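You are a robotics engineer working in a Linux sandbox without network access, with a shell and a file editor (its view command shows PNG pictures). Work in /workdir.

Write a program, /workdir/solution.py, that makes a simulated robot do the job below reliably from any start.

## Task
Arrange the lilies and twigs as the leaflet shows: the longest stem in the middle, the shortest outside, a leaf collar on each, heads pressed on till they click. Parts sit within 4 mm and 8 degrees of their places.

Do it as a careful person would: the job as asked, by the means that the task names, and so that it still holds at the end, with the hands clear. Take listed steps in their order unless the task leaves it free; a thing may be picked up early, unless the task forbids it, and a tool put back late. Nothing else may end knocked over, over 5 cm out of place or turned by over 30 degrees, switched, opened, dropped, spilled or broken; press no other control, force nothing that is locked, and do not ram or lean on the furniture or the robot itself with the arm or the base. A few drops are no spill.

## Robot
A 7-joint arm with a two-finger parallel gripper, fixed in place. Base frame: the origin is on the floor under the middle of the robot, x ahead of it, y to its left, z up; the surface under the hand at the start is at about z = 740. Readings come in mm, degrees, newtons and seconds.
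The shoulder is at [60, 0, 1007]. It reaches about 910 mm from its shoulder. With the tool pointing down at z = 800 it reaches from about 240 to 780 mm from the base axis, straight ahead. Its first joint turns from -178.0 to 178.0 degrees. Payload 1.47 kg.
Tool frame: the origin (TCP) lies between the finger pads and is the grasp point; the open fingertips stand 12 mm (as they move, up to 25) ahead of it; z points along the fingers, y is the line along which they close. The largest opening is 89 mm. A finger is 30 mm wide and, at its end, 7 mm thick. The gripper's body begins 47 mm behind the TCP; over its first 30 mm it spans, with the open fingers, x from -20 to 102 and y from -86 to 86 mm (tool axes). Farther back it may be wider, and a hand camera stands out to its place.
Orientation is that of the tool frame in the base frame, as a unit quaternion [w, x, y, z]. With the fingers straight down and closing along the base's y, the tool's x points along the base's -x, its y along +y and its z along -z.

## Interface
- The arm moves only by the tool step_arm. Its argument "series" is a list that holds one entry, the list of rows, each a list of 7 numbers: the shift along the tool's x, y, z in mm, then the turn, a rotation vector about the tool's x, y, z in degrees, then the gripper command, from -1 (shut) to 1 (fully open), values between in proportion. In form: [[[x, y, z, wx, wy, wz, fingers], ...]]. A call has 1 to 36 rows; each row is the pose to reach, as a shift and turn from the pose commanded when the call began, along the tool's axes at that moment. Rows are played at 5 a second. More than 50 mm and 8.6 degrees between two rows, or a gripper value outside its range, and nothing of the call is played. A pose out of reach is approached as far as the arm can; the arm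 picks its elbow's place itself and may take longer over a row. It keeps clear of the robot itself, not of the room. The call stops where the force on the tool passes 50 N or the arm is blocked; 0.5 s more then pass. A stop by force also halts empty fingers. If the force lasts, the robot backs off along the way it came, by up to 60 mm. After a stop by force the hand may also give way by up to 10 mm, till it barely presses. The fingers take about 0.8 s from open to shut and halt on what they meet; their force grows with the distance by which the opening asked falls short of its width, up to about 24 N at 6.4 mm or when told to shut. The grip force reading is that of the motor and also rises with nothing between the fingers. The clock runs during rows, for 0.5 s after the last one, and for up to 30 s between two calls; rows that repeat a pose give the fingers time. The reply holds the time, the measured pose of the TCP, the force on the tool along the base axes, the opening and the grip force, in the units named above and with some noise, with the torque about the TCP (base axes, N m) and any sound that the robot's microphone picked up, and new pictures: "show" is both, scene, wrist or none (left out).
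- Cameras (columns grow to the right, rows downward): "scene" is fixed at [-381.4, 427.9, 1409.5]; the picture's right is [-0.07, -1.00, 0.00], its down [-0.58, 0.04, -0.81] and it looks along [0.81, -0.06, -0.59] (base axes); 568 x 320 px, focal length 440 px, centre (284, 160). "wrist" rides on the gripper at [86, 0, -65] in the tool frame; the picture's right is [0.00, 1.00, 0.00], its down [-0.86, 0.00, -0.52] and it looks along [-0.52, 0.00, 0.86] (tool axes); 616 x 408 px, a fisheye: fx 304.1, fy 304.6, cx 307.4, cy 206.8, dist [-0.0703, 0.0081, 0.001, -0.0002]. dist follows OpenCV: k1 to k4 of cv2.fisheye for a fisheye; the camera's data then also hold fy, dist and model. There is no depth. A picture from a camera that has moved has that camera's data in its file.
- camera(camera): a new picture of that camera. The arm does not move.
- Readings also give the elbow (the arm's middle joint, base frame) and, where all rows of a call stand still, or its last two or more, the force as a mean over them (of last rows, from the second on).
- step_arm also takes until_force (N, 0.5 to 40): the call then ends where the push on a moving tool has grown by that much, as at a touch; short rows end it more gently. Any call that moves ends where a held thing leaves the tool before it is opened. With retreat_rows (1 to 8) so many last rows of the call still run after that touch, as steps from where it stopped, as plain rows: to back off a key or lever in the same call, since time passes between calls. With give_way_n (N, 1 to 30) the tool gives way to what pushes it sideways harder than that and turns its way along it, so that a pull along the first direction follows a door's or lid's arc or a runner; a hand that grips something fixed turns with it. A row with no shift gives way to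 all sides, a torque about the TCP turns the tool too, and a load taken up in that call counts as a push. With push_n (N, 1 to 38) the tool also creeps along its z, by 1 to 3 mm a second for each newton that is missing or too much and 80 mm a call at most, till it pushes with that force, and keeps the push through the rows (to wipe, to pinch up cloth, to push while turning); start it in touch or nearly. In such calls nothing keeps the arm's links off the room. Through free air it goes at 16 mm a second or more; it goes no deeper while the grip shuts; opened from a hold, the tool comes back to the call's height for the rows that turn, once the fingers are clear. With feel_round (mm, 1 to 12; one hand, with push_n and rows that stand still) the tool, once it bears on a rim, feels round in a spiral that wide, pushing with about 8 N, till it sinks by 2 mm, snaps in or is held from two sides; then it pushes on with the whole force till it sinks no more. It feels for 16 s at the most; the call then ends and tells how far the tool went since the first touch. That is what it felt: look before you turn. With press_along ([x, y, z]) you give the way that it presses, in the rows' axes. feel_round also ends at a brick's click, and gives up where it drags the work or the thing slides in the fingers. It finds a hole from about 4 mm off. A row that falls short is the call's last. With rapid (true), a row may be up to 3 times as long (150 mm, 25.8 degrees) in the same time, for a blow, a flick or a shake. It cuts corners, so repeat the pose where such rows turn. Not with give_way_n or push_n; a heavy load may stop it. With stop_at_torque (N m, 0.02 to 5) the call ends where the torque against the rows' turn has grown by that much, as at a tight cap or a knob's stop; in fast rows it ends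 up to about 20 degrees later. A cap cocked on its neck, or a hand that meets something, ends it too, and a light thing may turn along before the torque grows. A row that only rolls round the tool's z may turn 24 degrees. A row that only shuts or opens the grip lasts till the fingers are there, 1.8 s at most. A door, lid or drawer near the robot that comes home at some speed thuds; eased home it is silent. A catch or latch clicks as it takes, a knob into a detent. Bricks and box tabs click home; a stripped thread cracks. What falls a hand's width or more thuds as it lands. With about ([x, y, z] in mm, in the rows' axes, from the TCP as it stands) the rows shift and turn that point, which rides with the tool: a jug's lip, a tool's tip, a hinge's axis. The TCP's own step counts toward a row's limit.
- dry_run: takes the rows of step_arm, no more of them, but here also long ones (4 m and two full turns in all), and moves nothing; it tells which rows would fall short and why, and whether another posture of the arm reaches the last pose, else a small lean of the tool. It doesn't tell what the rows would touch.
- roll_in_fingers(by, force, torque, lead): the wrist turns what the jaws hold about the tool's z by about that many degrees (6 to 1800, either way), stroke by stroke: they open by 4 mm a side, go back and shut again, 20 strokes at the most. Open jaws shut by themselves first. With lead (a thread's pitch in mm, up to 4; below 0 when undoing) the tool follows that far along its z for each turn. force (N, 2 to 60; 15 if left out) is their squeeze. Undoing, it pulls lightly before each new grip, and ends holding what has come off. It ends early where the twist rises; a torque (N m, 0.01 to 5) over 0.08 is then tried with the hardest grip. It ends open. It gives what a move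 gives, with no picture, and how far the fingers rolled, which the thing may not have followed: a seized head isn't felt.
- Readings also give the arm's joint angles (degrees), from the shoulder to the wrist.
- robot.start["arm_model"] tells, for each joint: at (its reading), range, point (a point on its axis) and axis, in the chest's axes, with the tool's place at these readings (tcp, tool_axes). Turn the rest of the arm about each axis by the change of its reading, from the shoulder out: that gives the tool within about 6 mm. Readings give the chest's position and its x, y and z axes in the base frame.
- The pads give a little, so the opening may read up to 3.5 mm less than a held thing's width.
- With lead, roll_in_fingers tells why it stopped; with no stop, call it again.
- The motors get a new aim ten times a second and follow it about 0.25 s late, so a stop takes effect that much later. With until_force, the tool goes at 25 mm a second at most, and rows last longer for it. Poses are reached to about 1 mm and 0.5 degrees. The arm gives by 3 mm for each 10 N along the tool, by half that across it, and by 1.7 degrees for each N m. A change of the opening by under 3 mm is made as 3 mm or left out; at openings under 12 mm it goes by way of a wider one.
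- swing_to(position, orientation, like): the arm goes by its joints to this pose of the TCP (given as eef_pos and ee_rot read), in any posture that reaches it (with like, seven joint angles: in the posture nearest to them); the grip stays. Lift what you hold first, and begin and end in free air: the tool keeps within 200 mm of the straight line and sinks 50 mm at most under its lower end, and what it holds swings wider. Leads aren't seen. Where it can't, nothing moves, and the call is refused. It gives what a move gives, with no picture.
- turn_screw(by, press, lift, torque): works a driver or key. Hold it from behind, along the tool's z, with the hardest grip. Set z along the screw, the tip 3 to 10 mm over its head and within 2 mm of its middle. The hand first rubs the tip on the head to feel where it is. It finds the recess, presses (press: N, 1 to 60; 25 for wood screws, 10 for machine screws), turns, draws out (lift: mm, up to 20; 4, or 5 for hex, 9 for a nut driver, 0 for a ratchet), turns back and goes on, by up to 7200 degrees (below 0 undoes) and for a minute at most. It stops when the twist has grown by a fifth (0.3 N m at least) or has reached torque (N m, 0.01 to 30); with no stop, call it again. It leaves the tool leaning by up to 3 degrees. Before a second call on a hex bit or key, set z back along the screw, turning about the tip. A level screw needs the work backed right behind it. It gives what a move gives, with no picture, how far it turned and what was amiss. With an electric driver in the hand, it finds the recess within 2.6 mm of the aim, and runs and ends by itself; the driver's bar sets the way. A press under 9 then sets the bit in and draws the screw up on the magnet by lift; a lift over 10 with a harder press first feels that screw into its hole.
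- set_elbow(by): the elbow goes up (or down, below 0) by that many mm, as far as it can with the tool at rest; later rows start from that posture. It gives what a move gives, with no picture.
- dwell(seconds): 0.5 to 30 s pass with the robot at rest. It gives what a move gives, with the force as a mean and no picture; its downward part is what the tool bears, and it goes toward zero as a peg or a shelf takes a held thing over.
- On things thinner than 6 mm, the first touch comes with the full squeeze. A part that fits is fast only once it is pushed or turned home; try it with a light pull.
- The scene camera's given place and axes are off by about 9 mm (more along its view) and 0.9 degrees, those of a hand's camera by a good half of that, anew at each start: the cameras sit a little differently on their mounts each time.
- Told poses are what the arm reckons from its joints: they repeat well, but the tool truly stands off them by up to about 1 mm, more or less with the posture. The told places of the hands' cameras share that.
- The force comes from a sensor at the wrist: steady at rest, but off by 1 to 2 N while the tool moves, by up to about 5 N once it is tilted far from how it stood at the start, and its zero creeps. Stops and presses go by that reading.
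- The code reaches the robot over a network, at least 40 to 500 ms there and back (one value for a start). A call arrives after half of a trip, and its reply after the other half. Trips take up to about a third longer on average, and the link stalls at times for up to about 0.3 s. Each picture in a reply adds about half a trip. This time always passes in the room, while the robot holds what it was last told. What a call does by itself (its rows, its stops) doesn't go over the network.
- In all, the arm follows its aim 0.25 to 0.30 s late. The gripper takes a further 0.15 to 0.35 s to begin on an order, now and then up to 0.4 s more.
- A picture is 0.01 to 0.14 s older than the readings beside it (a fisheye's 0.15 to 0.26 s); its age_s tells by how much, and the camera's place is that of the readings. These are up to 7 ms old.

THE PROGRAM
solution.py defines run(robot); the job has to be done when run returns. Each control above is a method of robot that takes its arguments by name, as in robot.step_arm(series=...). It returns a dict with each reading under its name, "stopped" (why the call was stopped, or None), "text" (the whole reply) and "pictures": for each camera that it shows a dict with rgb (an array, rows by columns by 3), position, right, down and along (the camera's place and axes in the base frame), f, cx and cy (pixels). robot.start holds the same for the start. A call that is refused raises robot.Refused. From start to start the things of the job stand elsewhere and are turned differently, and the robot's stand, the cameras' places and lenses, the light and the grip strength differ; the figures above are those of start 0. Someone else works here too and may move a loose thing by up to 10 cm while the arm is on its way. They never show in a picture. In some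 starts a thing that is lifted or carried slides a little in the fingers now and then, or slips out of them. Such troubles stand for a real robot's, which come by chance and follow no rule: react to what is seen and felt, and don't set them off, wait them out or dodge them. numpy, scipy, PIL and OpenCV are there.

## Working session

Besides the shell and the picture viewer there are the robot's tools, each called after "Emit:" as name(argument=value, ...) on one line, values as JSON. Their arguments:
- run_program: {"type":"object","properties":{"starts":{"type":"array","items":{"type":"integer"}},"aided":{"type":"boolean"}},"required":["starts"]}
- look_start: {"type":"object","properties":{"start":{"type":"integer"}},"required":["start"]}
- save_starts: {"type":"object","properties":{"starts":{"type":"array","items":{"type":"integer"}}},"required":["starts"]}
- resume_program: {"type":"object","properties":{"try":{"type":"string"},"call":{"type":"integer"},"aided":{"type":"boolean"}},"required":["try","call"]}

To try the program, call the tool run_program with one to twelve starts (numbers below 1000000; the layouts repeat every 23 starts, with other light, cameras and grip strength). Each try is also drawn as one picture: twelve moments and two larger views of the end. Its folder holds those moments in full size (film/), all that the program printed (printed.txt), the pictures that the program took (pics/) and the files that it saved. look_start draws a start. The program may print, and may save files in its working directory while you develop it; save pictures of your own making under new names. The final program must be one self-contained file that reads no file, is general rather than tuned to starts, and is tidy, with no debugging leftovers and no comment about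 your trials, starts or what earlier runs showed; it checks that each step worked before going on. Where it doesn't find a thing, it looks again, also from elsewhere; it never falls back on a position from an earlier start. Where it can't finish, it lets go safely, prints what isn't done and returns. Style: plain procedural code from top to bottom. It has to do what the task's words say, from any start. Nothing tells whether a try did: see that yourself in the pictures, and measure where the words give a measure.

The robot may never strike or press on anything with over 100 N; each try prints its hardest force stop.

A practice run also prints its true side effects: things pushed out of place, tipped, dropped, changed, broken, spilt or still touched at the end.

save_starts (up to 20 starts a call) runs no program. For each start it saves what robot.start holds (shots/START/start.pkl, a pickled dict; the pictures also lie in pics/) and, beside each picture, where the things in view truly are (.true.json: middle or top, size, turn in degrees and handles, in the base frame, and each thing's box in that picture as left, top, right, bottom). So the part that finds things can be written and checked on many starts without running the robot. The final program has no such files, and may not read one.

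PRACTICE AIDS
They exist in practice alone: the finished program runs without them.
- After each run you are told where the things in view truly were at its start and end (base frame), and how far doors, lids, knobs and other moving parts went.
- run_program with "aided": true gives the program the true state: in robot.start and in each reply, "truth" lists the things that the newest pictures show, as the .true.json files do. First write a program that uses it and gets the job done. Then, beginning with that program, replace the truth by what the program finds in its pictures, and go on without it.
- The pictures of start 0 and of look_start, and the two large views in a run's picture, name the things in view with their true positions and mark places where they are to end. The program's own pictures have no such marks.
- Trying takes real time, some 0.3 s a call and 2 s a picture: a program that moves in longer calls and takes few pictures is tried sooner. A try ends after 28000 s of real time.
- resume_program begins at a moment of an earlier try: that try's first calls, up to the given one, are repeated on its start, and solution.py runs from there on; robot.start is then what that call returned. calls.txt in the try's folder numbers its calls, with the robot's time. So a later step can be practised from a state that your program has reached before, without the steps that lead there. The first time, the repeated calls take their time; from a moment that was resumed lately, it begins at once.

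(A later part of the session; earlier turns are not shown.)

```bash
cd /workdir && wc -l src/*.py && cat src/p6*.py
```

```text
   290 src/p1.py
   290 src/p2.py
   223 src/p3.py
   372 src/p4.py
   497 src/p5.py
   392 src/p6.py
   663 src/p7.py
  2727 total


# ---------------------------------------------------------------- choosing grasps and places

def hold(pivot, heading, tilt, x, z, width, opening, cost, contacts, roll=0, direct=False):
    """Variants of one way to grip a part, each given by where the hand stands on the part.

    The pivot, a frame in the part, lies at x and z in the tool. Of each group of contacts (given
    across and along the pivot's z), one has to lie between the pads. A direct grasp is fit for
    putting the part in its place; the others serve to lay it down better."""
    heading, tilt, x, roll, cost, direct = np.broadcast_arrays(heading, tilt, x, roll, cost, direct)
    return Record(pivot=pivot, heading=heading, tilt=tilt, x=x, z=z, roll=roll, width=width,
                  opening=opening, cost=cost.astype(float), direct=direct,
                  contacts=[np.insert(np.array(group, float), 1, 0, axis=1) for group in contacts])


def lying_rod_holds(part):
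    """Across the rod from above; fit for putting it in place where the hand stays off the stand."""
    length = 2 * SHAPES[part.kind].middle
    tilt, swerve = combinations([-120, -100, -90, -80, -62, 62, 80, 90, 100, 120],
                                [0, -14, 14, -28, 28])
    heading = bearing(part.pose[2, :3]) + 180 * (tilt > 0) + swerve
    cost = abs(swerve) + 30 * (tilt < 0) + 60 * (abs(abs(tilt) - 90) > 15)
    if part.kind == "twig":
        spots = [(49, 6), (30, 6), (8, 6), (100, 10), (150, 10), (200, 8)]
    else:
        spots = [(height, 6) for height in length - np.array([2, 18, 34, 77, 92, 120, 145])
                 if height > 0]
    return [hold(shift(z=height), heading, tilt, 0, 17, width, 12 + width,
                 cost + 0.3 * abs(height - 50) + 20 * (width - 6), [[(0, -10), (0, 0), (0, 10)]],
                 direct=height > 45 and width == 6)
            for height, width in spots]


def rod_holds(part):
    """Along a standing rod, between the buds if it is a twig; best not with the camera in line."""
    if part.pose[2, 2] < 0.7:
        return lying_rod_holds(part)
    tilt, side = combinations([0, 12, 24, 35, 45, 66, 78, -12, -24, -35], [90, -90])
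    if part.kind != "twig":
        tilt, side = combinations([0, 12, 24, 40, 66, -15, -30], np.arange(0, 360, 15))
    x = np.sign(tilt) * np.minimum(0, 15 - 32 * sin(abs(tilt)))
    cost = 0.8 * abs(tilt) + 70 * ramp(abs(tilt - 45), 30, 12)
    if part.kind != "twig":
        return [hold(shift(z=STEM_LENGTH[part.kind] - 28), side, tilt, x, 24.4, 6, 24, cost,
                     [[(0, 14)]], direct=True)]
    return [hold(shift(z=182 - 17 * pair), 131.25 - 137.5 * pair + side, tilt, x, 24.4, 6.7, 30,
                 cost + 10 * pair, [[(0, 14)]], direct=True) for pair in range(3)]


def collar_holds():
    """Across the tube, a leaf's edges, both leaves' tips, the tube's foot, the tube's two ends,
    and a leaf's faces."""
    edges = [(-17, 8), (17, 8), (-21, 11), (21, 11)]
    holds = []
    for rolls, offsets in (([0], [0, -4, 4, -8, 8, -11, 11]), ([-14, 14], [0, -4, 4])):
        heading, tilt, roll, x = combinations([0, 180], np.arange(-60, 61, 15), rolls, offsets)
        holds.append(hold(shift(z=12), heading, tilt, x, 13, 14, 25,
                          0.7 * abs(tilt) + 3 * abs(roll) + 0.8 * abs(x),
                          [[(0, -2), (0, 1)], [(0, -9), (0, -5), *edges]], roll, direct=True))
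    heading, tilt, x = combinations([0, 180], np.arange(-60, 61, 15), [-17, 17, -24, 24])
    holds.append(hold(shift(z=12), heading, tilt, x, 13, 14.4, 25, 70 + 0.7 * abs(tilt),
                      [edges[2:]]))
    heading, tilt, x = combinations([90, -90], np.arange(-180, 180, 15), [0, -6, 6, -10, 10])
    holds.append(hold(shift(z=28.3), heading, tilt, x, 3, 83.5, FULL_GAP, 50 + 0.5 * abs(x),
                      [[(0, 0)]]))
    heading, tilt, x = combinations([90, -90], np.arange(75, 286, 15), [-11, -6, 0, 6, 11])
    holds += [hold(shift(z=4), heading, tilt, x, z, 14, 21, 90, [[(0, -2)]]) for z in (17, 21)]
    heading, tilt, x = combinations([0, 180], np.arange(-30, 31, 15), [0, -3, 3])
    holds += [hold(shift(z=8.7) @ turn(x=side), heading, tilt, x, 17, 17.5, 28, 70, [[(0, 3)]])
              for side in (90, -90)]
    heading, tilt, x = combinations([0, 180], np.arange(-45, 46, 15), [-14, -11, -8, 8, 11, 14])
    return holds + [hold(turn(z=leaf) @ shift(32, 0, 28) @ turn(x=side), heading, tilt, x, 18, 4.5,
                         16, 80 + 0.3 * abs(tilt), [[(-3, 3), (3, 3)]])
                    for leaf in (0, 180) for side in (90, -90)]


def head_holds():
    """Across two opposite petal tips, two pairs of them or any two, by the cup, and by the tube."""
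    petals, slants = np.arange(0, 360, 60), np.arange(-135, 150, 15)
    heading, tilt = combinations(petals, [-25, -35, -45, -55, -65, -75, -90, -105, -120,
                                          -12, 0, 20, 40, 60, 75, 90, 105, 120])
    top, direct = shift(z=HEAD_HEIGHT), (tilt > -80) & (tilt < -20)
    cost = 0.5 * abs(tilt + 45) + direct * np.interp(tilt, [-75, -65, -55], [50, 7, 0])
    tips = hold(top, heading + 30, tilt, 0, 12, 56, 68, cost, [[(0, 0)]], direct=direct)
    pairs = hold(top, heading, tilt, 0, 6, 49.6, 62, cost + 10, [[(-12, 0)], [(12, 0)]],
                 direct=direct)
    heading, tilt, swerve = combinations(petals, slants, [0, -15, 15])
    rim = hold(top, heading + swerve, tilt, 0, 6, 49.6, 62, 40 + abs(swerve),
               [[(-13.7, 0), (13.7, 0)]])
    heading, tilt, x = combinations(np.arange(0, 360, 15), slants, [0, -6, 6])
    cup = hold(shift(z=30), heading, tilt, x, 12, 33, 48, 70, [[(0, 7)]])
    heading, tilt, x = combinations(np.arange(0, 360, 15), np.arange(-165, 181, 30), [-9, 9])
    return [tips, pairs, rim, cup, hold(shift(z=9), heading, tilt, x, 17, 13.6, 25, 90, [[(0, 2)]])]


def pad_cover(points, gap):
    """How far inside the pads' outline the best of these points (m, n, 3) of the tool lies."""
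    depth = fingertip(gap) - points[..., 2]
    return np.minimum(15 - abs(points[..., 0]), np.minimum(depth, 37 - depth)).max(1)


def crowding(distance):
    """The cost of coming this near to something; infinite where it would be touched."""
    return np.where(distance > 0.3, 60 / (1 + np.maximum(distance, 0)), np.inf)


def sweep_distance(poses, gap, balls):
    """For each series of poses (m, k, 4, 4), the hand's least distance from the spheres;
    below zero where it would meet a solid."""
    flat = poses.reshape(-1, 4, 4)
    distance = np.where(hand_distance(flat, gap) > 0.3, ball_distance(flat, gap, balls), -1)
    return distance.reshape(len(poses), -1).min(1)


def free_grasps(part, way, direct):
    """The variants of a hold that grip the part well where it lies and touch nothing else."""
    own, others, pivot = SHAPES[part.kind].balls, obstacles(part), way.pivot
    square = pivot @ hand_axes(way.heading, way.tilt) @ shift(-way.x, 0, -way.z)
    tools = part.pose @ pivot @ turn(x=way.roll) @ inv(pivot) @ square
    tips = apply(tools, np.vstack([vectors(*combinations(
        [-15, 0, 15], [-gap / 2 - 6.5, -gap / 2, gap / 2, gap / 2 + 6.5], [fingertip(gap)]))
        for gap in (way.width, way.opening)]))
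    lift = np.maximum(0, 0.9 + (support_height(tips, 2) - tips[..., 2]).max(1))
    upward = tools[:, 2, :3] * [1, 0, 1]
    tools = tools @ pose_of(upward * (lift / (norm(upward, axis=1) ** 2 + 1e-6))[:, None])
    gripped = inv(pivot @ turn(x=-way.roll) @ inv(pivot) @ inv(part.pose) @ tools)
    pivots = pivot @ turn(z=way.heading)
    cover = np.min([pad_cover(apply(gripped @ pivots, group), way.width)
                    for group in way.contacts], 0)
    live = np.nonzero((cover > (1.2 if part.kind in RODS else 2.5)) & (tools[:, 2, 2] < -0.3)
                      & (way.direct | (not direct)) & (reach_left(tools) > 0))[0]
    live = live[ball_distance(inv(gripped[live]), max(way.width + 1, 6), own) > -1.5]
    if not len(live):
        return []
    way_in = tools[live, None] @ shift(z=-np.array([0, 8, 18, 30, 45, 70]))
    way_up = shift(z=np.array([0, 15, 35, 60])) @ tools[live, None]
    room = np.minimum.reduce([
        sweep_distance(way_in, way.opening, np.vstack([others, moved_balls(part.pose, own, -1)])),
        sweep_distance(way_up, way.width, others),
        sweep_distance(tools[live, None], (way.width + way.opening) / 2, others)])
    cost = way.cost[live] + 60 / cover[live] + setback_cost(way_in[:, -1]) + crowding(room)
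    return [Record(tool=tools[k], cost=total, width=way.width, opening=way.opening, pivot=pivots[k],
                   in_hand=gripped[k], tilt=way.tilt[k],
                   style=(pivot[2, 3], way.width, way.tilt[k], way.x[k], round(lift[k] / 4)))
            for k, total in zip(live, cost) if np.isfinite(total)]


def feasible_grasps(part, direct, previous=None):
    """The grasps by which the arm can take the part as it lies.

    Kinds of grasp that were tried on it cost more, and so does a change from the previous plan."""
    grasps = []
    for way in (rod_holds(part) if part.kind in RODS else head_holds() if part.kind in HEADS
                else collar_holds()):
        found = free_grasps(part, way, direct) if way.direct.any() or not direct else []
        for grasp in found:
            grasp.cost += 40 * part.tried.count(grasp.style)
            if previous:
                grasp.cost += min(30, sum(apart(previous.tool, grasp.tool)))
        grasps += sorted(found, key=lambda grasp: grasp.cost)[:70]
    if not grasps:
        return []
    tools = np.array([grasp.tool for grasp in grasps])
    stops = np.stack([tools @ shift(z=-70), tools, shift(z=55) @ tools], 1)
    for grasp, joints, effort in zip(grasps, *best_postures(stops)):
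        grasp.joints, grasp.cost = joints, grasp.cost + effort
    return [grasp for grasp in grasps if np.isfinite(grasp.cost)]


def stem_in(socket):
    return next((part for part in S.parts if part.step is not None and part.kind in RODS
                 and STEPS[part.step][1] == socket), None)


def nominal_pose(step):
    """Where the part of this step belongs, on its stem as that stands or in its socket."""
    kind, socket, direction = STEPS[step]
    stand = S.fixtures["stand"]
    if kind in RODS:
        return stand @ SOCKETS[socket]
    stem = stem_in(socket)
    top = place_of(stem) @ shift(z=STEM_LENGTH[stem.kind])
    along = (inv(top) @ stand @ turn(z=direction))[:3, 0]
    return top @ turn(z=bearing(along)) @ shift(z=-COLLAR_DROP if kind == "collar" else -HEAD_DEPTH)


def places_for(step):
    """The poses at which the part of this step may be let go.

    way is the direction from which it comes in, and entry how far along that it first engages.
    A collar that cannot go on in its direction goes on in another, to be turned afterwards."""
    kind = STEPS[step][0]
    if kind in RODS:
        spin, short = combinations(np.arange(0, 360, 15), [0, 13])
        entry, cost = SOCKET_DEPTH - short, 3.0 * short
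    elif kind == "collar":
        spin, short = combinations(np.arange(0, 360, 22.5), [0, 10, 22, 36])
        twist = abs((spin + 90) % 180 - 90)
        entry, cost = COLLAR_DROP - short, 2.0 * short + 110 * (twist > 0) + 0.7 * twist
    else:
        spin, short = combinations(np.arange(0, 360, 15), [0])
        entry, cost = HEAD_DEPTH - short, 70.0 * (spin % 60 > 0)
    poses = nominal_pose(step) @ shift(z=short) @ turn(z=spin)
    return Record(poses=poses, way=poses[0, :3, 2], entry=entry, cost=cost, direct=True)


def rack_places():
    """The poses of a rod in the rack's holes that are known to be free, with entry and cost."""
    holes = S.fixtures["rack"] @ S.holes
    feet = np.array([place_of(part)[:3, 3] for part in S.parts])
    holes = holes[norm(holes[:, None, :3, 3] - feet, axis=-1).min(1) > 15]
    hole, spin, short = combinations(np.arange(len(holes)), np.arange(0, 360, 30), [0, 14])
    cost = 2.0 * short + 150 * (S.load.failures if S.load else 0)
    return holes[hole] @ shift(z=short) @ turn(z=spin), RACK_DEPTH - short, cost


def rods_in_place():
    """All the rods as they will stand."""
    return [Record(kind=kind, pose=SOCKETS[socket], step=step)
            for step, (kind, socket, _) in enumerate(STEPS) if kind in RODS]


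def free_spots(part):
    """The three roomiest spots within easy reach and well inside the table's edge, and their costs.

    Tall things need more room round them."""
    grid = level_grid((400, 0), 700, 20, 0).reshape(-1, 3)
    grid[:, 2], reach = support_height(grid), norm(grid[:, :2], axis=1)
    grid = grid[(reach > 330) & (reach < 700) & (depth_in(S.outline, grid) > 70)
                & ~over_fixture("leaflet", grid, 90) & ~over_fixture("stand", grid)]
    balls = np.vstack([obstacles(part)] + [
        moved_balls(place_of(rod), SHAPES[rod.kind].balls[::4]) for rod in rods_in_place()])
    need = SHAPES[part.kind].middle + 45 + 0.6 * np.maximum(balls[:, 2] - grid[:, 2:], 0)
    room = (norm(balls[:, :2] - grid[:, None, :2], axis=-1) / need).min(1)
    cost = (130 * (1.2 - np.minimum(room, 1.2)) + 0.03 * norm(grid - middle_of(part), axis=1)
            + 0.25 * np.maximum(0, abs(norm(grid[:, :2], axis=1) - 530) - 70)
            + 0.4 * np.maximum(0, 170 - depth_in(S.outline, grid)))
    spots = []
    while len(spots) < 3 and len(grid):
        spots.append((grid[cost.argmin()], cost.min()))
        grid, cost = [values[norm(grid - spots[-1][0], axis=1) > 120] for values in (grid, cost)]
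    return spots


def easy_rests(part):
    """Ways of resting in which a part is easy to take, or else lies as it did, and their costs.

    They are given on a spot at the origin, with x pointing away from the robot."""
    if part.kind in RODS:
        yaw, spin = combinations([0, 90, 180, 270], np.arange(0, 360, 15))
        return (shift(z=8) @ turn(z=yaw) @ turn(y=90) @ turn(z=spin)
                @ shift(z=-SHAPES[part.kind].middle)), np.full(len(yaw), 150)
    if part.kind == "collar":
        yaw, lean, spin = combinations([0, -45, 45, 90], [0, -10, 10, -88, 88], [0, 180])
        rests = turn(z=yaw) @ shift(z=3 + 7.2 * abs(sin(lean))) @ turn(x=lean) @ turn(z=spin)
    else:
        yaw, lean, spin = combinations([0, -50, 50, -100, 100], [0], np.arange(30, 390, 60))
        rests = turn(z=180 + yaw) @ shift(-30, 0, 15) @ turn(y=73.5) @ turn(z=spin)
    as_it_lay = turn(z=-bearing(middle_of(part))) @ pose_of(np.zeros(3), part.pose[:3, :3])
    balls = moved_balls(as_it_lay, SHAPES[part.kind].balls)
    as_it_lay = shift(z=4 + (balls[:, 3] - balls[:, 2]).max()) @ as_it_lay
    return (np.vstack([rests, turn(z=[0, -60, 60]) @ as_it_lay]),
            np.r_[0.2 * abs(yaw) + 2.5 * abs(lean), 420, 420, 420])


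def spare_places(part):
    """The poses at which a part may be laid down for later, if need be from a little height."""
    rests, effort = easy_rests(part)
    choices = [(shift(z=drop) @ pose_of(spot) @ turn(z=bearing(spot)) @ rests, 0 * effort,
                cost + effort + 25 * drop)
               for spot, cost in free_spots(part) for drop in (0, 6, 15)]
    if part.kind in RODS:
        choices.append(rack_places())
    poses, entry, cost = map(np.concatenate, zip(*choices))
    return Record(poses=poses, way=UP, entry=entry, cost=cost, direct=False)


def plan_put(part, grasp, in_hand, places):
    """The best of the places for a part that is held like this, or None."""
    tools, balls = places.poses @ inv(in_hand), obstacles(part)
    load, steps = Record(kind=part.kind, in_hand=in_hand), np.array([8, 18, 30, 45, 60])
    spare = reach_left(pose_of(np.outer(places.entry + 45, places.way)) @ tools)
    heights = (np.outer(places.entry, [0, 0.25, 0.5, 0.75, 1, 1, 1])
               + np.outer(np.clip(25 + spare, 20, 45), [0, 0, 0, 0, 0, 0.45, 1]))
    way_in = pose_of(heights[..., None] * places.way) @ tools[:, None]
    distance, angle = apart(tool_pose(), tools)
    costs = places.cost + 0.1 * angle * (distance < 150) + setback_cost(way_in[:, -1])
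    live = np.nonzero((tools[:, 2, 2] < 0.25) & (reach_left(way_in[:, -1]) > 0))[0]
    if len(live):
        live = live[hand_distance(tools[live], grasp.opening) > 0.3]
    live, best = live[np.argsort(costs[live])], None
    for batch in np.split(live, np.arange(12, len(live), 12))[:8]:
        if not len(batch) or best and best.cost < costs[batch[0]] + 12:
            break
        ways_out = (tools[batch, None] @ shift(z=-steps),
                    pose_of(np.outer(steps, places.way)) @ tools[batch, None])
        back, up = [np.minimum(sweep_distance(way, grasp.opening, balls),
                               np.maximum(0.5, reach_left(way[:, -1]))) for way in ways_out]
        cost = costs[batch] + crowding(np.minimum.reduce([
            sweep_distance(way_in[batch], grasp.width, balls),
            sweep_distance(tools[batch, None], grasp.opening, balls),
            load_distance(way_in[batch, -1], load, balls) + 2, np.maximum(back, up)]))
        free = np.nonzero(np.isfinite(cost))[0]
        if not len(free):
            continue
        joints, effort = best_postures(way_in[batch[free]][:, [-1, 0]])
        total = cost[free] + effort
        k = free[total.argmin()]
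        if total.min() < (best.cost if best else np.inf):
            best = Record(pose=places.poses[batch[k]], way=places.way, entry=places.entry[batch[k]],
                          hover=way_in[batch[k], -1], joints=joints[total.argmin()],
                          cost=total.min(), exact=places.cost[batch[k]] == 0,
                          along_tool=back[k] >= min(up[k], 4))
    return best


def plan_grasp(part, places, previous=None):
    """The grasp that is best for both taking the part and putting it at one of the places."""
    puts, best = {}, None
    for grasp in sorted(feasible_grasps(part, places.direct, previous), key=lambda g: g.cost):
        cheapest_put = min((put.cost for put in puts.values() if put), default=0)
        if best and grasp.cost + 0.5 * cheapest_put > best.total or len(puts) > 25:
            break
        if grasp.style not in puts:
            puts[grasp.style] = plan_put(part, grasp, grasp.in_hand, places)
        grasp.put = puts[grasp.style]
        grasp.total = grasp.cost + grasp.put.cost if grasp.put else np.inf
        if grasp.total < (best.total if best else np.inf):
            best = grasp
    log('plan', part.kind, middle_of(part), 'n', len(puts), best and (np.array(best.style), '%.0f+%.0f' % (best.cost, best.put.cost), best.joints))  #D
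    return best


def plan_nudge(collar, angle):
    """How the shut fingers can turn a collar on its stem by this angle, by pushing a leaf along.

    Gives the tool's poses along the push, which keeps its axes, and a posture; or None."""
    pose, own, sense = place_of(collar), SHAPES["collar"].balls, np.sign(angle)
    on_leaf = norm(own[:, :2], axis=1) > 15
    before, after = (moved_balls(pose @ turn(z=spin), own[on_leaf]) for spin in (0, angle))
    others = np.vstack([obstacles(collar), moved_balls(pose, own[~on_leaf], 1.5)])
    leaf, radius, heading, tilt, roll = combinations([0, 180], [30, 38, 44], np.arange(0, 360, 30),
                                                     [5, 20, 35, 50], np.arange(0, 360, 45))
    axes = hand_axes(heading, tilt) @ turn(z=roll) @ shift(z=-fingertip(0))

    def tools(k, angles, error=0):
        tips = pose @ turn(z=leaf[k, None] + angles) @ shift(radius[k, None] + error, 0, 17 + error)
        return pose_of(tips[..., :3, 3]) @ axes[k, None]

    def lag(k, spin, leaves, room, error=0):
        """By how many degrees the fingertips are behind a leaf when they are this near to it."""
        lags = np.arange(80, 0, -2.0)
        poses = tools(k, spin - sense * lags, error)
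        distance = ball_distance(poses.reshape(-1, 4, 4), 0, leaves).reshape(len(k), -1) - room
        first = np.maximum((distance < 0).argmax(1), 1)
        a, b = np.take_along_axis(distance, first[:, None] + [-1, 0], 1).T
        return np.where((a >= 0) & (b < 0), lags[first] + 2 * b / (b - a - 1e-9), np.nan)

    every = np.arange(len(leaf))
    rough = tools(every, np.array([0, angle]) - sense * 25)
    live = every[(reach_left(rough[:, 0] @ shift(z=-50)) > 0) & (reach_left(rough[:, 1]) > 0)]
    if len(live):
        room = sweep_distance(rough[live], 0, others)
        live = live[np.argsort(crowding(room) + 0.3 * tilt[live])[:min(120, (room > 0.3).sum())]]
    if not len(live):
        return None
    first, last = -sense * lag(live, 0, before, 5), angle - sense * lag(live, angle, after, 0)
    doubt = abs(angle - sense * lag(live, angle, after, 0, 3) - last)
    live, first, last, doubt = [a[np.isfinite(first + doubt)] for a in (live, first, last, doubt)]
    if not len(live):
        return None
    push = tools(live, np.linspace(first, last, 6, axis=1))
    off = tools(live, last[:, None] - sense * 8)
    back = shift(z=-np.array([0, 8, 18, 30, 50]))
    onward = unit(push[:, -1, :3, 3] - push[:, -2, :3, 3])
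    cost = (6 * doubt + 60 * abs((push[:, 0, :3, 2] * onward).sum(1)) + 0.3 * abs(tilt[live])
            + 0.5 * abs(angle - last) + setback_cost(push[:, 0] @ back[-1])
            + crowding(np.minimum.reduce([
                sweep_distance(push, 0, others),
                sweep_distance(push[:, :1] @ back, 0, np.vstack([others, before])),
                sweep_distance(off @ back, 0, np.vstack([others, after]))])))
    chosen = np.argsort(cost)[:min(24, np.isfinite(cost).sum())]
    if not len(chosen):
        return None
    stops = np.stack([push[chosen, 0] @ back[-1], push[chosen, 0], push[chosen, -1]], 1)
    joints, effort = best_postures(stops)
    best = np.argmin(effort + cost[chosen])
    k = chosen[best]
    log('nudge plan %.1f' % angle, len(chosen), leaf[live[k]], radius[live[k]], heading[live[k]], tilt[live[k]], roll[live[k]], 'lag %.1f doubt %.1f cost %.0f+%.0f' % (angle - last[k], doubt[k], cost[k], effort[best]))  #D
    return Record(angle=angle, push=push[k], off=off[k, 0], hover=stops[best, 0],
                  joints=joints[best]) if np.isfinite(effort[best]) else None
```

```bash
cd /workdir && cat src/p7*.py
```

```text
# ---------------------------------------------------------------- taking a part

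# How unsure a part's seat in the fingers is, when it is snug and when it has slid.
IN_HAND_SPREADS = {"twig": ((0.8, 0.5, 0.7, 1.5, 0.5, 5), (1, 0.7, 3, 2, 0.7, 8)),
                   "stem": ((0.7, 0.3, 0.7, 0.4, 0.7, 0), (2, 0.4, 5, 0.7, 3, 0)),
                   "collar": ((0.8, 0.3, 0.5, 0.7, 1.2, 2), (4, 0.5, 3, 4, 10, 8)),
                   "head": ((1, 0.5, 1, 1.5, 2, 0.7), (4, 0.7, 4, 3, 10, 2))}


def see_part(part, views, spread):
    """Measures a loose part afresh; one that fits badly may have been turned over or aside."""
    others = all_but(part)
    clear = unconfused(views, part)
    if match(shape_at(part.kind, part.pose), part.pose, clear)[1] < 0.5:
        clear = views
    pose, score = refit(part.kind, part.pose, clear, spread, 2 * spread)
    log_fit('part', part.kind, part.pose, pose, score, clear)  #D
    if score < max(GOOD_MATCH[part.kind] + 0.15, SURE_MATCH[part.kind]) and part.step is None:
        known, S.parts = S.parts, others[:]
        find_parts(views, middle_of(part), 50)
        for found in S.parts[len(others):]:
            near = norm(middle_of(found) - middle_of(part)) < 45
            if found.kind == part.kind and near and found.score > score + 0.08:
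                pose, score = found.pose, found.score
                log_fit('anew', part.kind, part.pose, pose, score, clear)  #D
        S.parts = known
    latest, seen = match(shape_at(part.kind, pose), pose, clear[-1:])
    if score < FAIR_MATCH or seen > 0.25 and latest < POOR_MATCH:
        lose(part)
        raise Trouble(f"the {NAMES[part.kind]} is not where it was")
    part.pose = pose


def approach(part, grasp, places):
    """Brings the open fingers near the part, looking at it on the way; gives the grasp to use."""
    if not 15 < S.order < 35:
        ready_fingers(25)
    views, from_sides = [], []
    if part.kind in RODS and part.pose[2, 2] < cos(12):
        from_sides = look_around(middle_of(part), 280, (-50, 50), tilt=35)
    for attempt in range(4):
        travel(grasp.tool @ shift(z=-70), grasp.joints, grasp.tool)
        if views:
            set_fingers(grasp.opening)
            views = views[:2] + [look(grasp.tool @ shift(z=-42))]
            see_part(part, from_sides + views, 1)
        else:
            views = look_twice(grasp.tool @ shift(z=-70))
            check_fixtures(views)
            review(views, middle_of(part))
            if part not in S.parts:
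                raise Trouble(f"the {NAMES[part.kind]} has been moved")
            see_part(part, from_sides + views, 3)
        before, grasp = grasp, plan_grasp(part, places, grasp)
        if grasp is None:
            raise Trouble(f"the {NAMES[part.kind]} cannot be taken as it lies")
        distance, angle = apart(before.tool, grasp.tool)
        if len(views) == 3 and distance < 8 and angle < 12 and grasp.width == before.width:
            return grasp
        if angle > 60 and attempt < 2:
            views = []
    travel(grasp.tool @ shift(z=-70), grasp.joints, grasp.tool)
    set_fingers(grasp.opening)
    return grasp


def grip(part, grasp, places):
    """Closes the fingers on a part, with a grasp that lets it be put at one of the places."""
    part.failures += 1
    grasp = approach(part, grasp, places)
    part.tried.append(grasp.style)
    check_arm_room(grasp.tool)
    go(grasp.tool @ shift(z=-36))
    feel_toward(grasp.tool, 5)
    if apart(tool_pose(), grasp.tool)[0] > 4:
        raise Trouble(f"the fingers met something on their way to the {NAMES[part.kind]}")
    set_fingers(0)
    log('gap', S.gap, grasp.width, vec6(inv(grasp.tool) @ tool_pose()))  #D
    under = over = min(2.5 + 0.08 * grasp.width, 4)
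    if places.direct and part.kind not in RODS:
        under, over = (2.2, over) if part.kind in HEADS else (under, 1.3)
    if not -under < S.gap - grasp.width < over:
        set_fingers(grasp.opening)
        raise Trouble(f"the fingers did not close on the {NAMES[part.kind]} as planned")
    S.parts.remove(part)
    short = (inv(tool_pose()) @ grasp.tool)[:3, 3] * [1, 0, 1]
    S.load = Record(kind=part.kind, part=part, grasp=grasp, in_hand=pose_of(short) @ grasp.in_hand,
                    gap=S.gap, direct=places.direct, failures=0, hover=None)


def take(part, grasp, places):
    """Grips a part and lifts it clear."""
    grip(part, grasp, places)
    way = part.pose[:3, 2] if part.pose[2, 2] > 0.9 else UP
    height = 75 if over_fixture("stand", part.pose[None, :3, 3])[0] else 55
    if not feel_toward(pose_of(height * way) @ tool_pose(), 8, 5):
        raise Trouble(f"the {NAMES[part.kind]} caught on something")


def seen_from_hand(views):
    """The views in the tool's frame, with what may hide a rod in the fingers marked as unknown."""
    views = without(views, S.parts) if S.load.kind in RODS else views
    return [changed(view, told=S.camera) for view in views]


def see_load(views):
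    """Measures how the part sits in the fingers; a rod that is seen end on cannot be measured.

    A head or a collar is told from its background by what the views have in common."""
    shape, before, pivot = SHAPES[S.load.kind], S.load.in_hand, S.load.grasp.pivot
    still = seen_from_hand(views)
    if S.load.kind not in RODS:
        still = [Record(lens=views[0].lens, told=S.camera, maps=np.min([v.maps for v in views], 0),
                        known=np.min([v.known for v in views], 0))]
    elif unit((inv(before @ pivot) @ S.camera)[:3, 3])[2] > cos(15):
        return
    snug, slid = IN_HAND_SPREADS[SORTS[S.load.kind]]
    poses = [fit(shape, before, still, snug, pivot=pivot, trust=0.004),
             fit(shape, fit(shape, before, still, slid, band=3, pivot=pivot, trust=0.004), still,
                 snug, pivot=pivot, trust=0.002)]
    scores = [match(shape, pose, still)[0] for pose in poses]
    S.load.in_hand = poses[int(scores[1] > scores[0] + 0.05)]
    log_fit('load', S.load.kind, before, S.load.in_hand, scores, views)  #D


def see_foot(views):
    """Measures how a twig that is held near its top has turned in the fingers, by its foot.

    That lies where its even shade, followed down the shaft, first changes in most of the views."""
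    before, pivot = S.load.in_hand, S.load.grasp.pivot
    if S.load.kind != "twig" or pivot[2, 3] < 120:
        return
    views = seen_from_hand(views)
    eye = eye_of(views[0])
    side = np.sign((inv(before @ pivot) @ eye)[0, 3])
    trials = before @ pivot @ turn(y=side * np.linspace(3, -5.5, 69)) @ inv(pivot)
    edge = apply(pivot, vectors(2.5 * side, [-1, 0, 1], -pivot[2, 3]))
    pixels = to_pixels(views[0].lens, apply(inv(eye) @ trials, edge))
    shades = np.array([(pixel_values(np.float32(view.lens["rgb"]), *pixels)
                        * pixel_values(view.known, *pixels)[..., None]).mean(1) for view in views])
    steps = norm(shades[:, 6:] - shades[:, :-6], axis=-1)
    steps = np.nansum(steps, 0) / np.maximum(np.isfinite(steps).sum(0), 2)
    peaks = find_peaks(steps, height=max(8, 0.22 * steps.max()))[0]
    if len(peaks):
        S.load.in_hand = trials[peaks[0] + 3]
    log_fit('foot', 'twig', before, S.load.in_hand, (steps[peaks[0]] if len(peaks) else 0, *(S.load.in_hand - before)[:3, 3]), views)  #D


# ---------------------------------------------------------------- checking what is in place

def parts_in(socket):
    return [part for part in S.parts if part.step is not None and STEPS[part.step][1] == socket]


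def see_stand(views):
    """Measures the stand afresh by its sockets, if enough of them show well.

    It is sought near its known place first, and farther off if it does not show there."""
    shape, before, needed = SHAPES["sockets"], S.fixtures["stand"], 0.115
    if match(shape, before, views)[1] * len(views) < 0.8:
        return
    scores = []  #D
    for spread in (0, 5, 14):
        pose = before
        if spread > 5:
            pose = fit(SHAPES["stand"], pose, views, (spread, spread, 0, 0, 0, 4), 10)
        if spread:
            pose = fit(shape, pose, views, (5, 5, 0, 0, 0, 1.5), 8, band=3)
        pose = fit(shape, pose, views, (1.2, 1.2, 0, 0, 0, 0.3), 10, trust=0.003)
        score, seen = match(shape, pose, views)
        scores.append(score)  #D
        if score > needed + 0.003 * spread and seen * len(views) > 0.8:
            S.fixtures["stand"], needed = pose, score + 0.01
        if spread and needed > 0.16:
            break
    log_fit('stand', 'stand', before, S.fixtures["stand"], (*scores, seen * len(views)), views)  #D


def see_socket(socket, views):
    """Shifts the stand so that it fits best at this empty socket."""
    shape, before = SHAPES["socket"], S.fixtures["stand"] @ SOCKETS[socket]
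    pose = fit(shape, before, views, (2.5, 2.5, 0, 0, 0, 0), 6, band=2.2)
    pose = fit(shape, pose, views, (0.8, 0.8, 0, 0, 0, 0), 8)
    score, seen = match(shape, pose, views)
    if score > 0.2 and seen > 0.3:
        S.fixtures["stand"] = shift(*(pose - before)[:2, 3]) @ S.fixtures["stand"]
    log('  socket', socket, (pose - before)[:3, 3], '%.2f %.2f' % (score, seen))  #D


def see_placed(part, views):
    """Measures a part that is in place, which may lean a little in its socket.

    A rod takes along what it carries. Gives how well the part shows, and whether enough of it
    is in view to judge by."""
    kind, socket, _ = STEPS[part.step]
    stand, before, views = S.fixtures["stand"], place_of(part), unconfused(views, part)
    shape, hole = shape_at(kind, before), stand @ SOCKETS[socket]
    pivot = shift(z=SOCKET_DEPTH / 2 - (inv(place_of(stem_in(socket))) @ before)[2, 3])
    spread = (0.7, 0.7, 1, 1.8, 1.8, 0) if kind in RODS else (1, 1, 2, 1.2, 1.2, 5)
    pose = fit(shape, before, views, spread, pivot=pivot, trust=0.003)
    lean = angle_between(pose[:3, 2], hole[:3, 2])
    if kind in RODS and lean > 4.5:
        pose = between(hole @ turn(z=bearing((inv(hole) @ pose)[:3, 0])), pose, [3 / lean])[0]
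        pose = fit(shape, pose, views, (0.7, 0.7, 1, 0.8, 0.8, 0), pivot=pivot, trust=0.003)
    if kind == "collar" and match(shape, pose, views)[0] < GOOD_MATCH[kind]:
        spin, height = combinations(np.arange(0, 180, 10), np.arange(0, 40, 8))
        other = max(nominal_pose(part.step) @ shift(z=height) @ turn(z=spin),
                    key=lambda trial: np.prod(match(shape, trial, views)))
        other = fit(shape, other, views, spread, pivot=pivot, trust=0.003)
        pose = other if match(shape, other, views)[0] > GOOD_MATCH[kind] else pose
    score, seen = match(shape, pose, views)
    in_view = seen * len(views) > 0.3
    if kind in RODS:
        pose = pose @ shift(z=-(inv(hole) @ pose)[2, 3])
    if score > FAIR_MATCH and in_view and angle_between(pose[:3, 2], hole[:3, 2]) < 7:
        carry(parts_in(socket) if kind in RODS else [part], inv(stand) @ pose @ inv(part.pose))
    log_fit('placed%d' % socket, kind, before, pose, (score, seen, *(misfit(part) if kind not in RODS else ())), views)  #D
    return score, in_view


def misfit(part):
    """How much too high a collar or a head sits, and how far it is turned off its direction."""
    error = inv(nominal_pose(part.step)) @ place_of(part)
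    period = 180 if part.kind == "collar" else 60
    return error[2, 3], (bearing(error[:3, 0]) + period / 2) % period - period / 2


def is_askew(part):
    """Whether a collar in place needs turning; more is let pass once the head is on above it."""
    if part.kind != "collar" or part.step is None:
        return False
    height, twist = misfit(part)
    return height > 3.5 or abs(twist) > (6.5 if len(parts_in(STEPS[part.step][1])) > 2 else 4.5)


def confirm(part, views):
    """Makes sure that a part is in its place, in doubt by looks from the sides; else it is lost."""
    score, in_view = see_placed(part, views)
    if score > FAIR_MATCH and in_view and not is_askew(part):
        return
    score, in_view = see_placed(part, look_around(middle_of(part), 230, (-45, 45), tilt=45))
    if score < 0.26 and in_view:
        for gone in parts_in(STEPS[part.step][1]) if part.kind in RODS else [part]:
            lose(gone)
        raise Trouble(f"a {NAMES[part.kind]} is not in its place")


def inspect():
    """Looks over the arrangement; a stem that carries something shows by that."""
    views = look_around(point_of(S.fixtures["stand"], z=120), 330, (-40, 40), tilt=35)
    check_fixtures(views)
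    if S.alarmed:
        see_stand(views)
    for part in [part for part in S.parts if part.step is not None]:
        if part.kind not in STEM_LENGTH or len(parts_in(STEPS[part.step][1])) == 1:
            confirm(part, views)
    S.alarmed = False


# ---------------------------------------------------------------- putting a part in place

# How far to aim toward the hand and across at first: thin things look nearer than they are.
FIRST_OFFSETS = {"twig": (-0.4, 0), "stem": (-0.6, 0), "collar": (-0.2, 0), "head": (-0.9, 0)}


def see_place(step, views, close=False):
    """Measures the socket or the stem that is to take the part in the fingers."""
    (kind, socket, _), views = STEPS[step], without_load(views)
    see_stand(views)
    if kind not in RODS:
        score, in_view = see_placed(stem_in(socket), views)
        if score < 0.26 and in_view:
            confirm(stem_in(socket), [])
            raise Trouble("the stem was hard to see")
    elif close:
        see_socket(socket, views)


def plan_for_load(places):
    plan = plan_put(S.load, S.load.grasp, S.load.in_hand, places)
    if plan is None:
        S.load.failures += 2
        raise Trouble(f"the {NAMES[S.load.kind]} cannot be put down as it is held")
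    S.load.hover = plan.hover
    return plan


def tool_over(plan, height=0.0):
    """The tool's pose that holds the part this far over its place."""
    return pose_of(height * plan.way) @ plan.pose @ inv(S.load.in_hand)


def height_over(plan):
    return (tool_pose()[:3, 3] - tool_over(plan)[:3, 3]) @ plan.way


def line_up(step):
    """Brings the part just over its place, looking at both on the way; gives the plan."""
    plan = plan_for_load(places_for(step))
    for _ in range(3):
        travel(plan.hover, plan.joints, tool_over(plan))
        views = look_twice(plan.hover)
        check_fixtures(views)
        see_load(views)
        see_place(step, views)
        before, plan = plan, plan_for_load(places_for(step))
        if apart(before.hover, plan.hover)[1] < 20:
            break
    travel(plan.hover, plan.joints, tool_over(plan))
    check_arm_room(tool_over(plan))
    relative = inv(nominal_pose(step)) @ plan.pose
    for _ in range(3):
        near = tool_over(plan, plan.entry + 15)
        views = views[:2] + look_twice(near, 20)
        see_load(views[2:])
        see_foot(views)
        see_place(step, views, close=True)
        plan.pose = nominal_pose(step) @ relative
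        if apart(near, tool_over(plan, plan.entry + 15))[0] < 7:
            break
    return plan


def engage(plan):
    """Lowers the part until it has gone in, trying a little aside whenever it meets the rim.

    The trials begin about where the last parts of its sort went in."""
    kind, aim, usual = S.load.kind, plan.pose, S.offsets[SORTS[S.load.kind]]
    across = unit(np.cross(plan.way, tool_pose()[:3, 1]))
    sideways = np.array([across, np.cross(plan.way, across)])
    inside = 8 if kind == "collar" else plan.entry - min(12, 0.45 * plan.entry)
    lattice = np.transpose(combinations(range(-2, 3), range(-2, 3))) @ [[1.6, 0], [0.8, 1.39]]
    lattice = sorted(lattice, key=lambda offset: norm(offset * [1, 1.3] + [0.1, 0]))
    for offset in lattice[:7 if kind in RODS and not S.load.failures else 13]:
        plan.pose = pose_of((usual + offset) @ sideways) @ aim
        go(tool_over(plan, plan.entry + 7))
        free = feel_toward(tool_over(plan, -6 if kind in HEADS else -2), 4.5, 2)
        log('engage', usual + offset, free, 'height %.1f of %.1f' % (height_over(plan), plan.entry), S.reading['force'])  #D
        beside = kind in HEADS and free and not S.clicked and height_over(plan) < -4
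        if height_over(plan) < inside and not beside:
            S.offsets[SORTS[kind]] = usual + 0.4 * offset
            return
        go(tool_over(plan, max(plan.entry, height_over(plan)) + 7), until_force=30)
        if beside:
            break
    raise Trouble(f"the {NAMES[kind]} does not go in")


def press_home(plan):
    """Presses a head on, harder and harder until it clicks or slides in the fingers; eases off."""
    aim = tool_pose()
    for depth in () if S.clicked else (10, 4, 4, 4):
        push, height = pose_of(-depth * plan.way), height_over(plan)
        free = feel_toward(push @ tool_pose(), 25, 0.5)
        aim = push @ aim if free else tool_pose()
        log('press', free, S.clicked, 'height %.1f' % height_over(plan), S.reading['force'])  #D
        if S.clicked or height_over(plan) < min(-3, height - 0.8 * depth):
            break
    play(inv(aim) @ tool_pose(), 5)
    if not S.clicked:
        S.load.direct = False
        go(tool_over(plan, plan.entry + 25), until_force=30)
        raise Trouble("the head did not click")


def stand_upright(socket):
    """Brings the lily whose head is in the fingers onto the axis of its upright socket."""
    stem = stem_in(socket)
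    pivot = point_of(S.fixtures["stand"] @ SOCKETS[socket], z=SOCKET_DEPTH / 2)
    axis = unit(point_of(tool_pose() @ S.load.in_hand, z=HEAD_HEIGHT) - pivot)
    raising = pose_of(pivot) @ turn(*np.degrees(np.cross(axis, UP))) @ pose_of(-pivot)
    log('upright', np.degrees(np.cross(axis, UP)))  #D
    feel_toward(raising @ tool_pose(), 5, 1.5)
    carry(parts_in(socket), SOCKETS[socket] @ turn(z=bearing(stem.pose[:3, 0])) @ inv(stem.pose))


def draw_away(end):
    """Draws the empty hand toward this pose, as far as the arm reaches with ease."""
    way = between(tool_pose(), end, np.linspace(0.5, 1, 6))
    feel_toward(way[np.nonzero(reach_left(way) > 6)[0].max(initial=0)], 6, 5)


def enter(part, pose, step):
    """Notes where a part has been left: loose at this pose, or in the place of this step."""
    if step is not None:
        spin = bearing((inv(nominal_pose(step)) @ pose)[:3, 0])
        pose = inv(S.fixtures["stand"]) @ nominal_pose(step) @ turn(z=spin)
    part.pose, part.step, part.failures = pose, step, 0
    S.parts.append(part)


def let_go(plan, step=None):
    """Opens the fingers and draws the hand away; gives the part."""
    load, S.load, S.setbacks = S.load, None, []
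    enter(load.part, tool_pose() @ load.in_hand, step)
    set_fingers(load.grasp.opening)
    here = tool_pose()
    draw_away(here @ shift(z=-65) if plan.along_tool else pose_of(65 * plan.way) @ here)
    return load.part


def check_placed(part):
    views = look_twice(tool_pose())
    see_stand(views)
    if part.kind == "collar":
        see_placed(stem_in(STEPS[part.step][1]), views)
    confirm(part, views)


def put(step):
    """Puts the part in the fingers in its place and checks it there."""
    kind, socket, _ = STEPS[step]
    plan, load = line_up(step), S.load
    if kind in HEADS and S.gap < load.gap - 0.5:
        load.direct = False
        raise Trouble("the head has turned in the fingers")
    S.clicked = False
    try:
        engage(plan)
        if kind in HEADS:
            press_home(plan)
            if SOCKETS[socket][2, 2] > cos(1):
                stand_upright(socket)
    except Trouble:
        if S.load:
            raise
        S.load = load    # it has slipped, and may well have dropped into its place
    part = let_go(plan, step)
    check_placed(part)
    if kind in HEADS and not S.clicked:
        part.pose, part.step = place_of(part), None


def straighten(collar):
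    """Turns a collar to its direction by pushing a leaf, which also lets it slide down."""
    def next_nudge():
        height, twist = misfit(collar)
        plan = plan_nudge(collar, 10 if height > 3.5 and abs(twist) < 4.5 else -twist)
        if plan is None:
            raise Trouble("a leaf collar sits askew and cannot be reached")
        travel(plan.hover, plan.joints, plan.push[0])
        return plan

    collar.failures += 1
    ready_fingers(0)
    views = look_twice(next_nudge().hover)
    check_fixtures(views)
    see_stand(views)
    see_placed(collar, views)
    if not is_askew(collar) and abs(misfit(collar)[1]) < 4.5:
        return
    plan = next_nudge()
    if not feel_toward(plan.push[0], 4):
        raise Trouble("the fingers met something on their way to a leaf")
    send(inv(tool_pose()) @ plan.push[1:], until_force=4)
    collar.pose = collar.pose @ turn(z=plan.angle)
    go(plan.off, 10)
    draw_away(plan.off @ shift(z=-55))
    check_placed(collar)


# ---------------------------------------------------------------- making parts easier to take

def set_aside():
    """Puts the part in the fingers back in the rack, or down on a free spot of the table."""
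    plan = plan_for_load(spare_places(S.load.part))
    for _ in range(2):
        travel(plan.hover, plan.joints, tool_over(plan))
        views = look_twice(plan.hover, 20)
        see_load(views)
        see_foot(views)
        before, plan = plan, plan_for_load(spare_places(S.load.part))
        if apart(before.hover, plan.hover)[0] < 60:
            break
    travel(plan.hover, plan.joints, tool_over(plan))
    check_arm_room(tool_over(plan))
    if plan.entry:
        engage(plan)
    else:
        go(tool_over(plan, 10))
        feel_toward(tool_over(plan, -14), 4, 2)
    let_go(plan)


def move_aside(part):
    """Lays a part where it is easy to take; tells whether there was a way to do so."""
    step, in_place = part.step, part.pose
    part.pose, part.step = place_of(part), None
    try:
        places = spare_places(part)
        grasp = plan_grasp(part, places)
        if grasp is None:
            return False
        take(part, grasp, places)
    finally:
        if step is not None and part in S.parts:
            part.pose, part.step = in_place, step
    set_aside()
    return True


def free_up(parts):
    """Lays one of these parts better, if need be after moving away what hems it in."""
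    for part in parts:
        if move_aside(part):
            return
    for part in parts:
        see_part(part, look_around(middle_of(part), 280, (-40, 40), tilt=35), 3)

        def distance(other):
            return norm((middle_of(other) - middle_of(part))[:2]) - 40 * (other.kind in RODS)
        near = [other for other in S.parts if other is not part and distance(other) < 100
                and (other.step is None or other.kind == "twig")]
        for other in sorted(near, key=distance):
            if move_aside(other) and move_aside(part):
                return
    lose(parts[0])
    raise Trouble(f"no {NAMES[parts[0].kind]} can be taken as it lies")


def in_the_way(part):
    """Whether a loose part lies on the stand, or will be hard to take once the rods are there."""
    if part.step is not None or part.failures > 2:
        return False
    if over_fixture("stand", hull_points(part.kind, part.pose)).any():
        return True
    near = over_fixture("stand", middle_of(part)[None], 140)[0]
    if not near or next_step() > 0 or part.kind in RODS or part.tried:
        return False
    known = S.parts
    S.parts = known + rods_in_place()
    cost = min((grasp.cost for grasp in feasible_grasps(part, direct=True)), default=np.inf)
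    S.parts = known
    return cost > 90


# ---------------------------------------------------------------- the job

def fetch(step):
    """Takes a part for this step, or else makes one easier to take."""
    kind, places = STEPS[step][0], places_for(step)
    if not loose_parts(kind):
        search_table(kind)
    options = [(plan_grasp(part, places), part) for part in loose_parts(kind) if part.failures < 3]
    options = [(grasp.total + 60 * part.failures, grasp, part) for grasp, part in options if grasp]
    if not options:
        return free_up(sorted(loose_parts(kind), key=lambda part: part.failures))
    _, grasp, part = min(options, key=lambda option: option[0])
    awkward = kind in HEADS and (grasp.tilt < -70 or not grasp.put.exact)
    if not awkward or part.tried or not move_aside(part):
        take(part, grasp, places)


def open_steps():
    return sorted(set(range(len(STEPS))) - {part.step for part in S.parts})


def next_step():
    """The first step still to do, passing over sockets for which a part is not to be found."""
    held = S.load.kind if S.load else None
    waiting = {socket for kind, socket, _ in (STEPS[step] for step in open_steps())
               if kind in S.not_found and kind != held and not loose_parts(kind)}
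    return min((step for step in open_steps() if STEPS[step][1] not in waiting), default=len(STEPS))


def askew_collars():
    return [part for part in S.parts if is_askew(part)]


def advance(step):
    """Does the next thing that the job calls for; tells whether all is done."""
    if S.alarmed:
        inspect()
    if S.load and not (S.load.direct and S.load.failures < 3 and step < len(STEPS)
                       and S.load.kind == STEPS[step][0]):
        return set_aside()
    if not S.load:
        search_last_seen()
        for collar in askew_collars():
            if collar.failures < 5:
                return straighten(collar)
        for part in filter(in_the_way, S.parts[:]):
            if move_aside(part):
                return False
        if step == len(STEPS):
            inspect()
            return all(collar.failures >= 5 for collar in askew_collars())
        fetch(step)
    if S.load:
        put(step)
    return False


def work():
    """Goes through the leaflet's steps, beginning a step again whenever it does not work out."""
    tries, setback = np.zeros(len(STEPS) + 1, int), None
    while tries[step := next_step()] < 25:
        tries[step] += 1
        try:
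            log_step(step)  #D
            if setback:
                setback = None
                back_away()
            if advance(step):
                log('tries', tries.tolist())  #D
                return
        except (Trouble, S.robot.Refused, ValueError) as trouble:
            log('TROUBLE', trouble, __import__('traceback').format_exc() if isinstance(trouble, ValueError) else '')  #D
            setback = trouble
            if S.load:
                S.load.failures += 1
                S.setbacks += [] if S.load.hover is None else [S.load.hover]
    raise Trouble(setback or "a step took too many tries")


def let_go_safely():
    """Puts down whatever is still held and takes the hand up out of the way."""
    for action in (set_aside, put_down_here):
        if S.load:
            with suppress(Trouble, S.robot.Refused):
                back_away()
                action()
    with suppress(Trouble, S.robot.Refused):
        if clearance(tool_pose()[None])[0] < 40:
            look_around(point_of(S.fixtures["stand"], z=120), 400)


def put_down_here():
    feel_toward(shift(z=S.table - tool_pose()[2, 3]) @ tool_pose(), 4, 8)
    let_go(Record(way=UP, along_tool=True))


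def report():
    for kind, socket, _ in (STEPS[step] for step in open_steps()):
        print(f"Not done: the {NAMES[kind]} at socket {socket + 1}.")
    for collar in askew_collars():
        print(f"Not done: the leaf collar at socket {STEPS[collar.step][1] + 1} sits askew.")
    if not open_steps() and not askew_collars():
        print("All twigs, stems, collars and heads are in place.")


def begin(robot):
    S.robot, S.load, S.clicked, S.alarmed = robot, None, False, False
    note(robot.start)
    S.order, S.arm = FULL_GAP, arm_model(robot.start)
    S.camera, S.mount = inv(tool_pose()) @ told_eye(robot.start["pictures"]["wrist"]), np.eye(4)
    S.table, S.fixtures, S.parts, S.last_seen, S.setbacks = 740, {}, [], [], []
    S.floor, S.outline, S.holes = S.table + 280, np.zeros((0, 2)), np.zeros((0, 4, 4))
    S.offsets, S.not_found = dict(FIRST_OFFSETS), set()


def run(robot):
    begin(robot)
    try:
        first_survey()
        work()
    except (Trouble, robot.Refused) as trouble:
        print(f"Giving up: {trouble}.")
    if "stand" in S.fixtures:
        let_go_safely()
    report()
```

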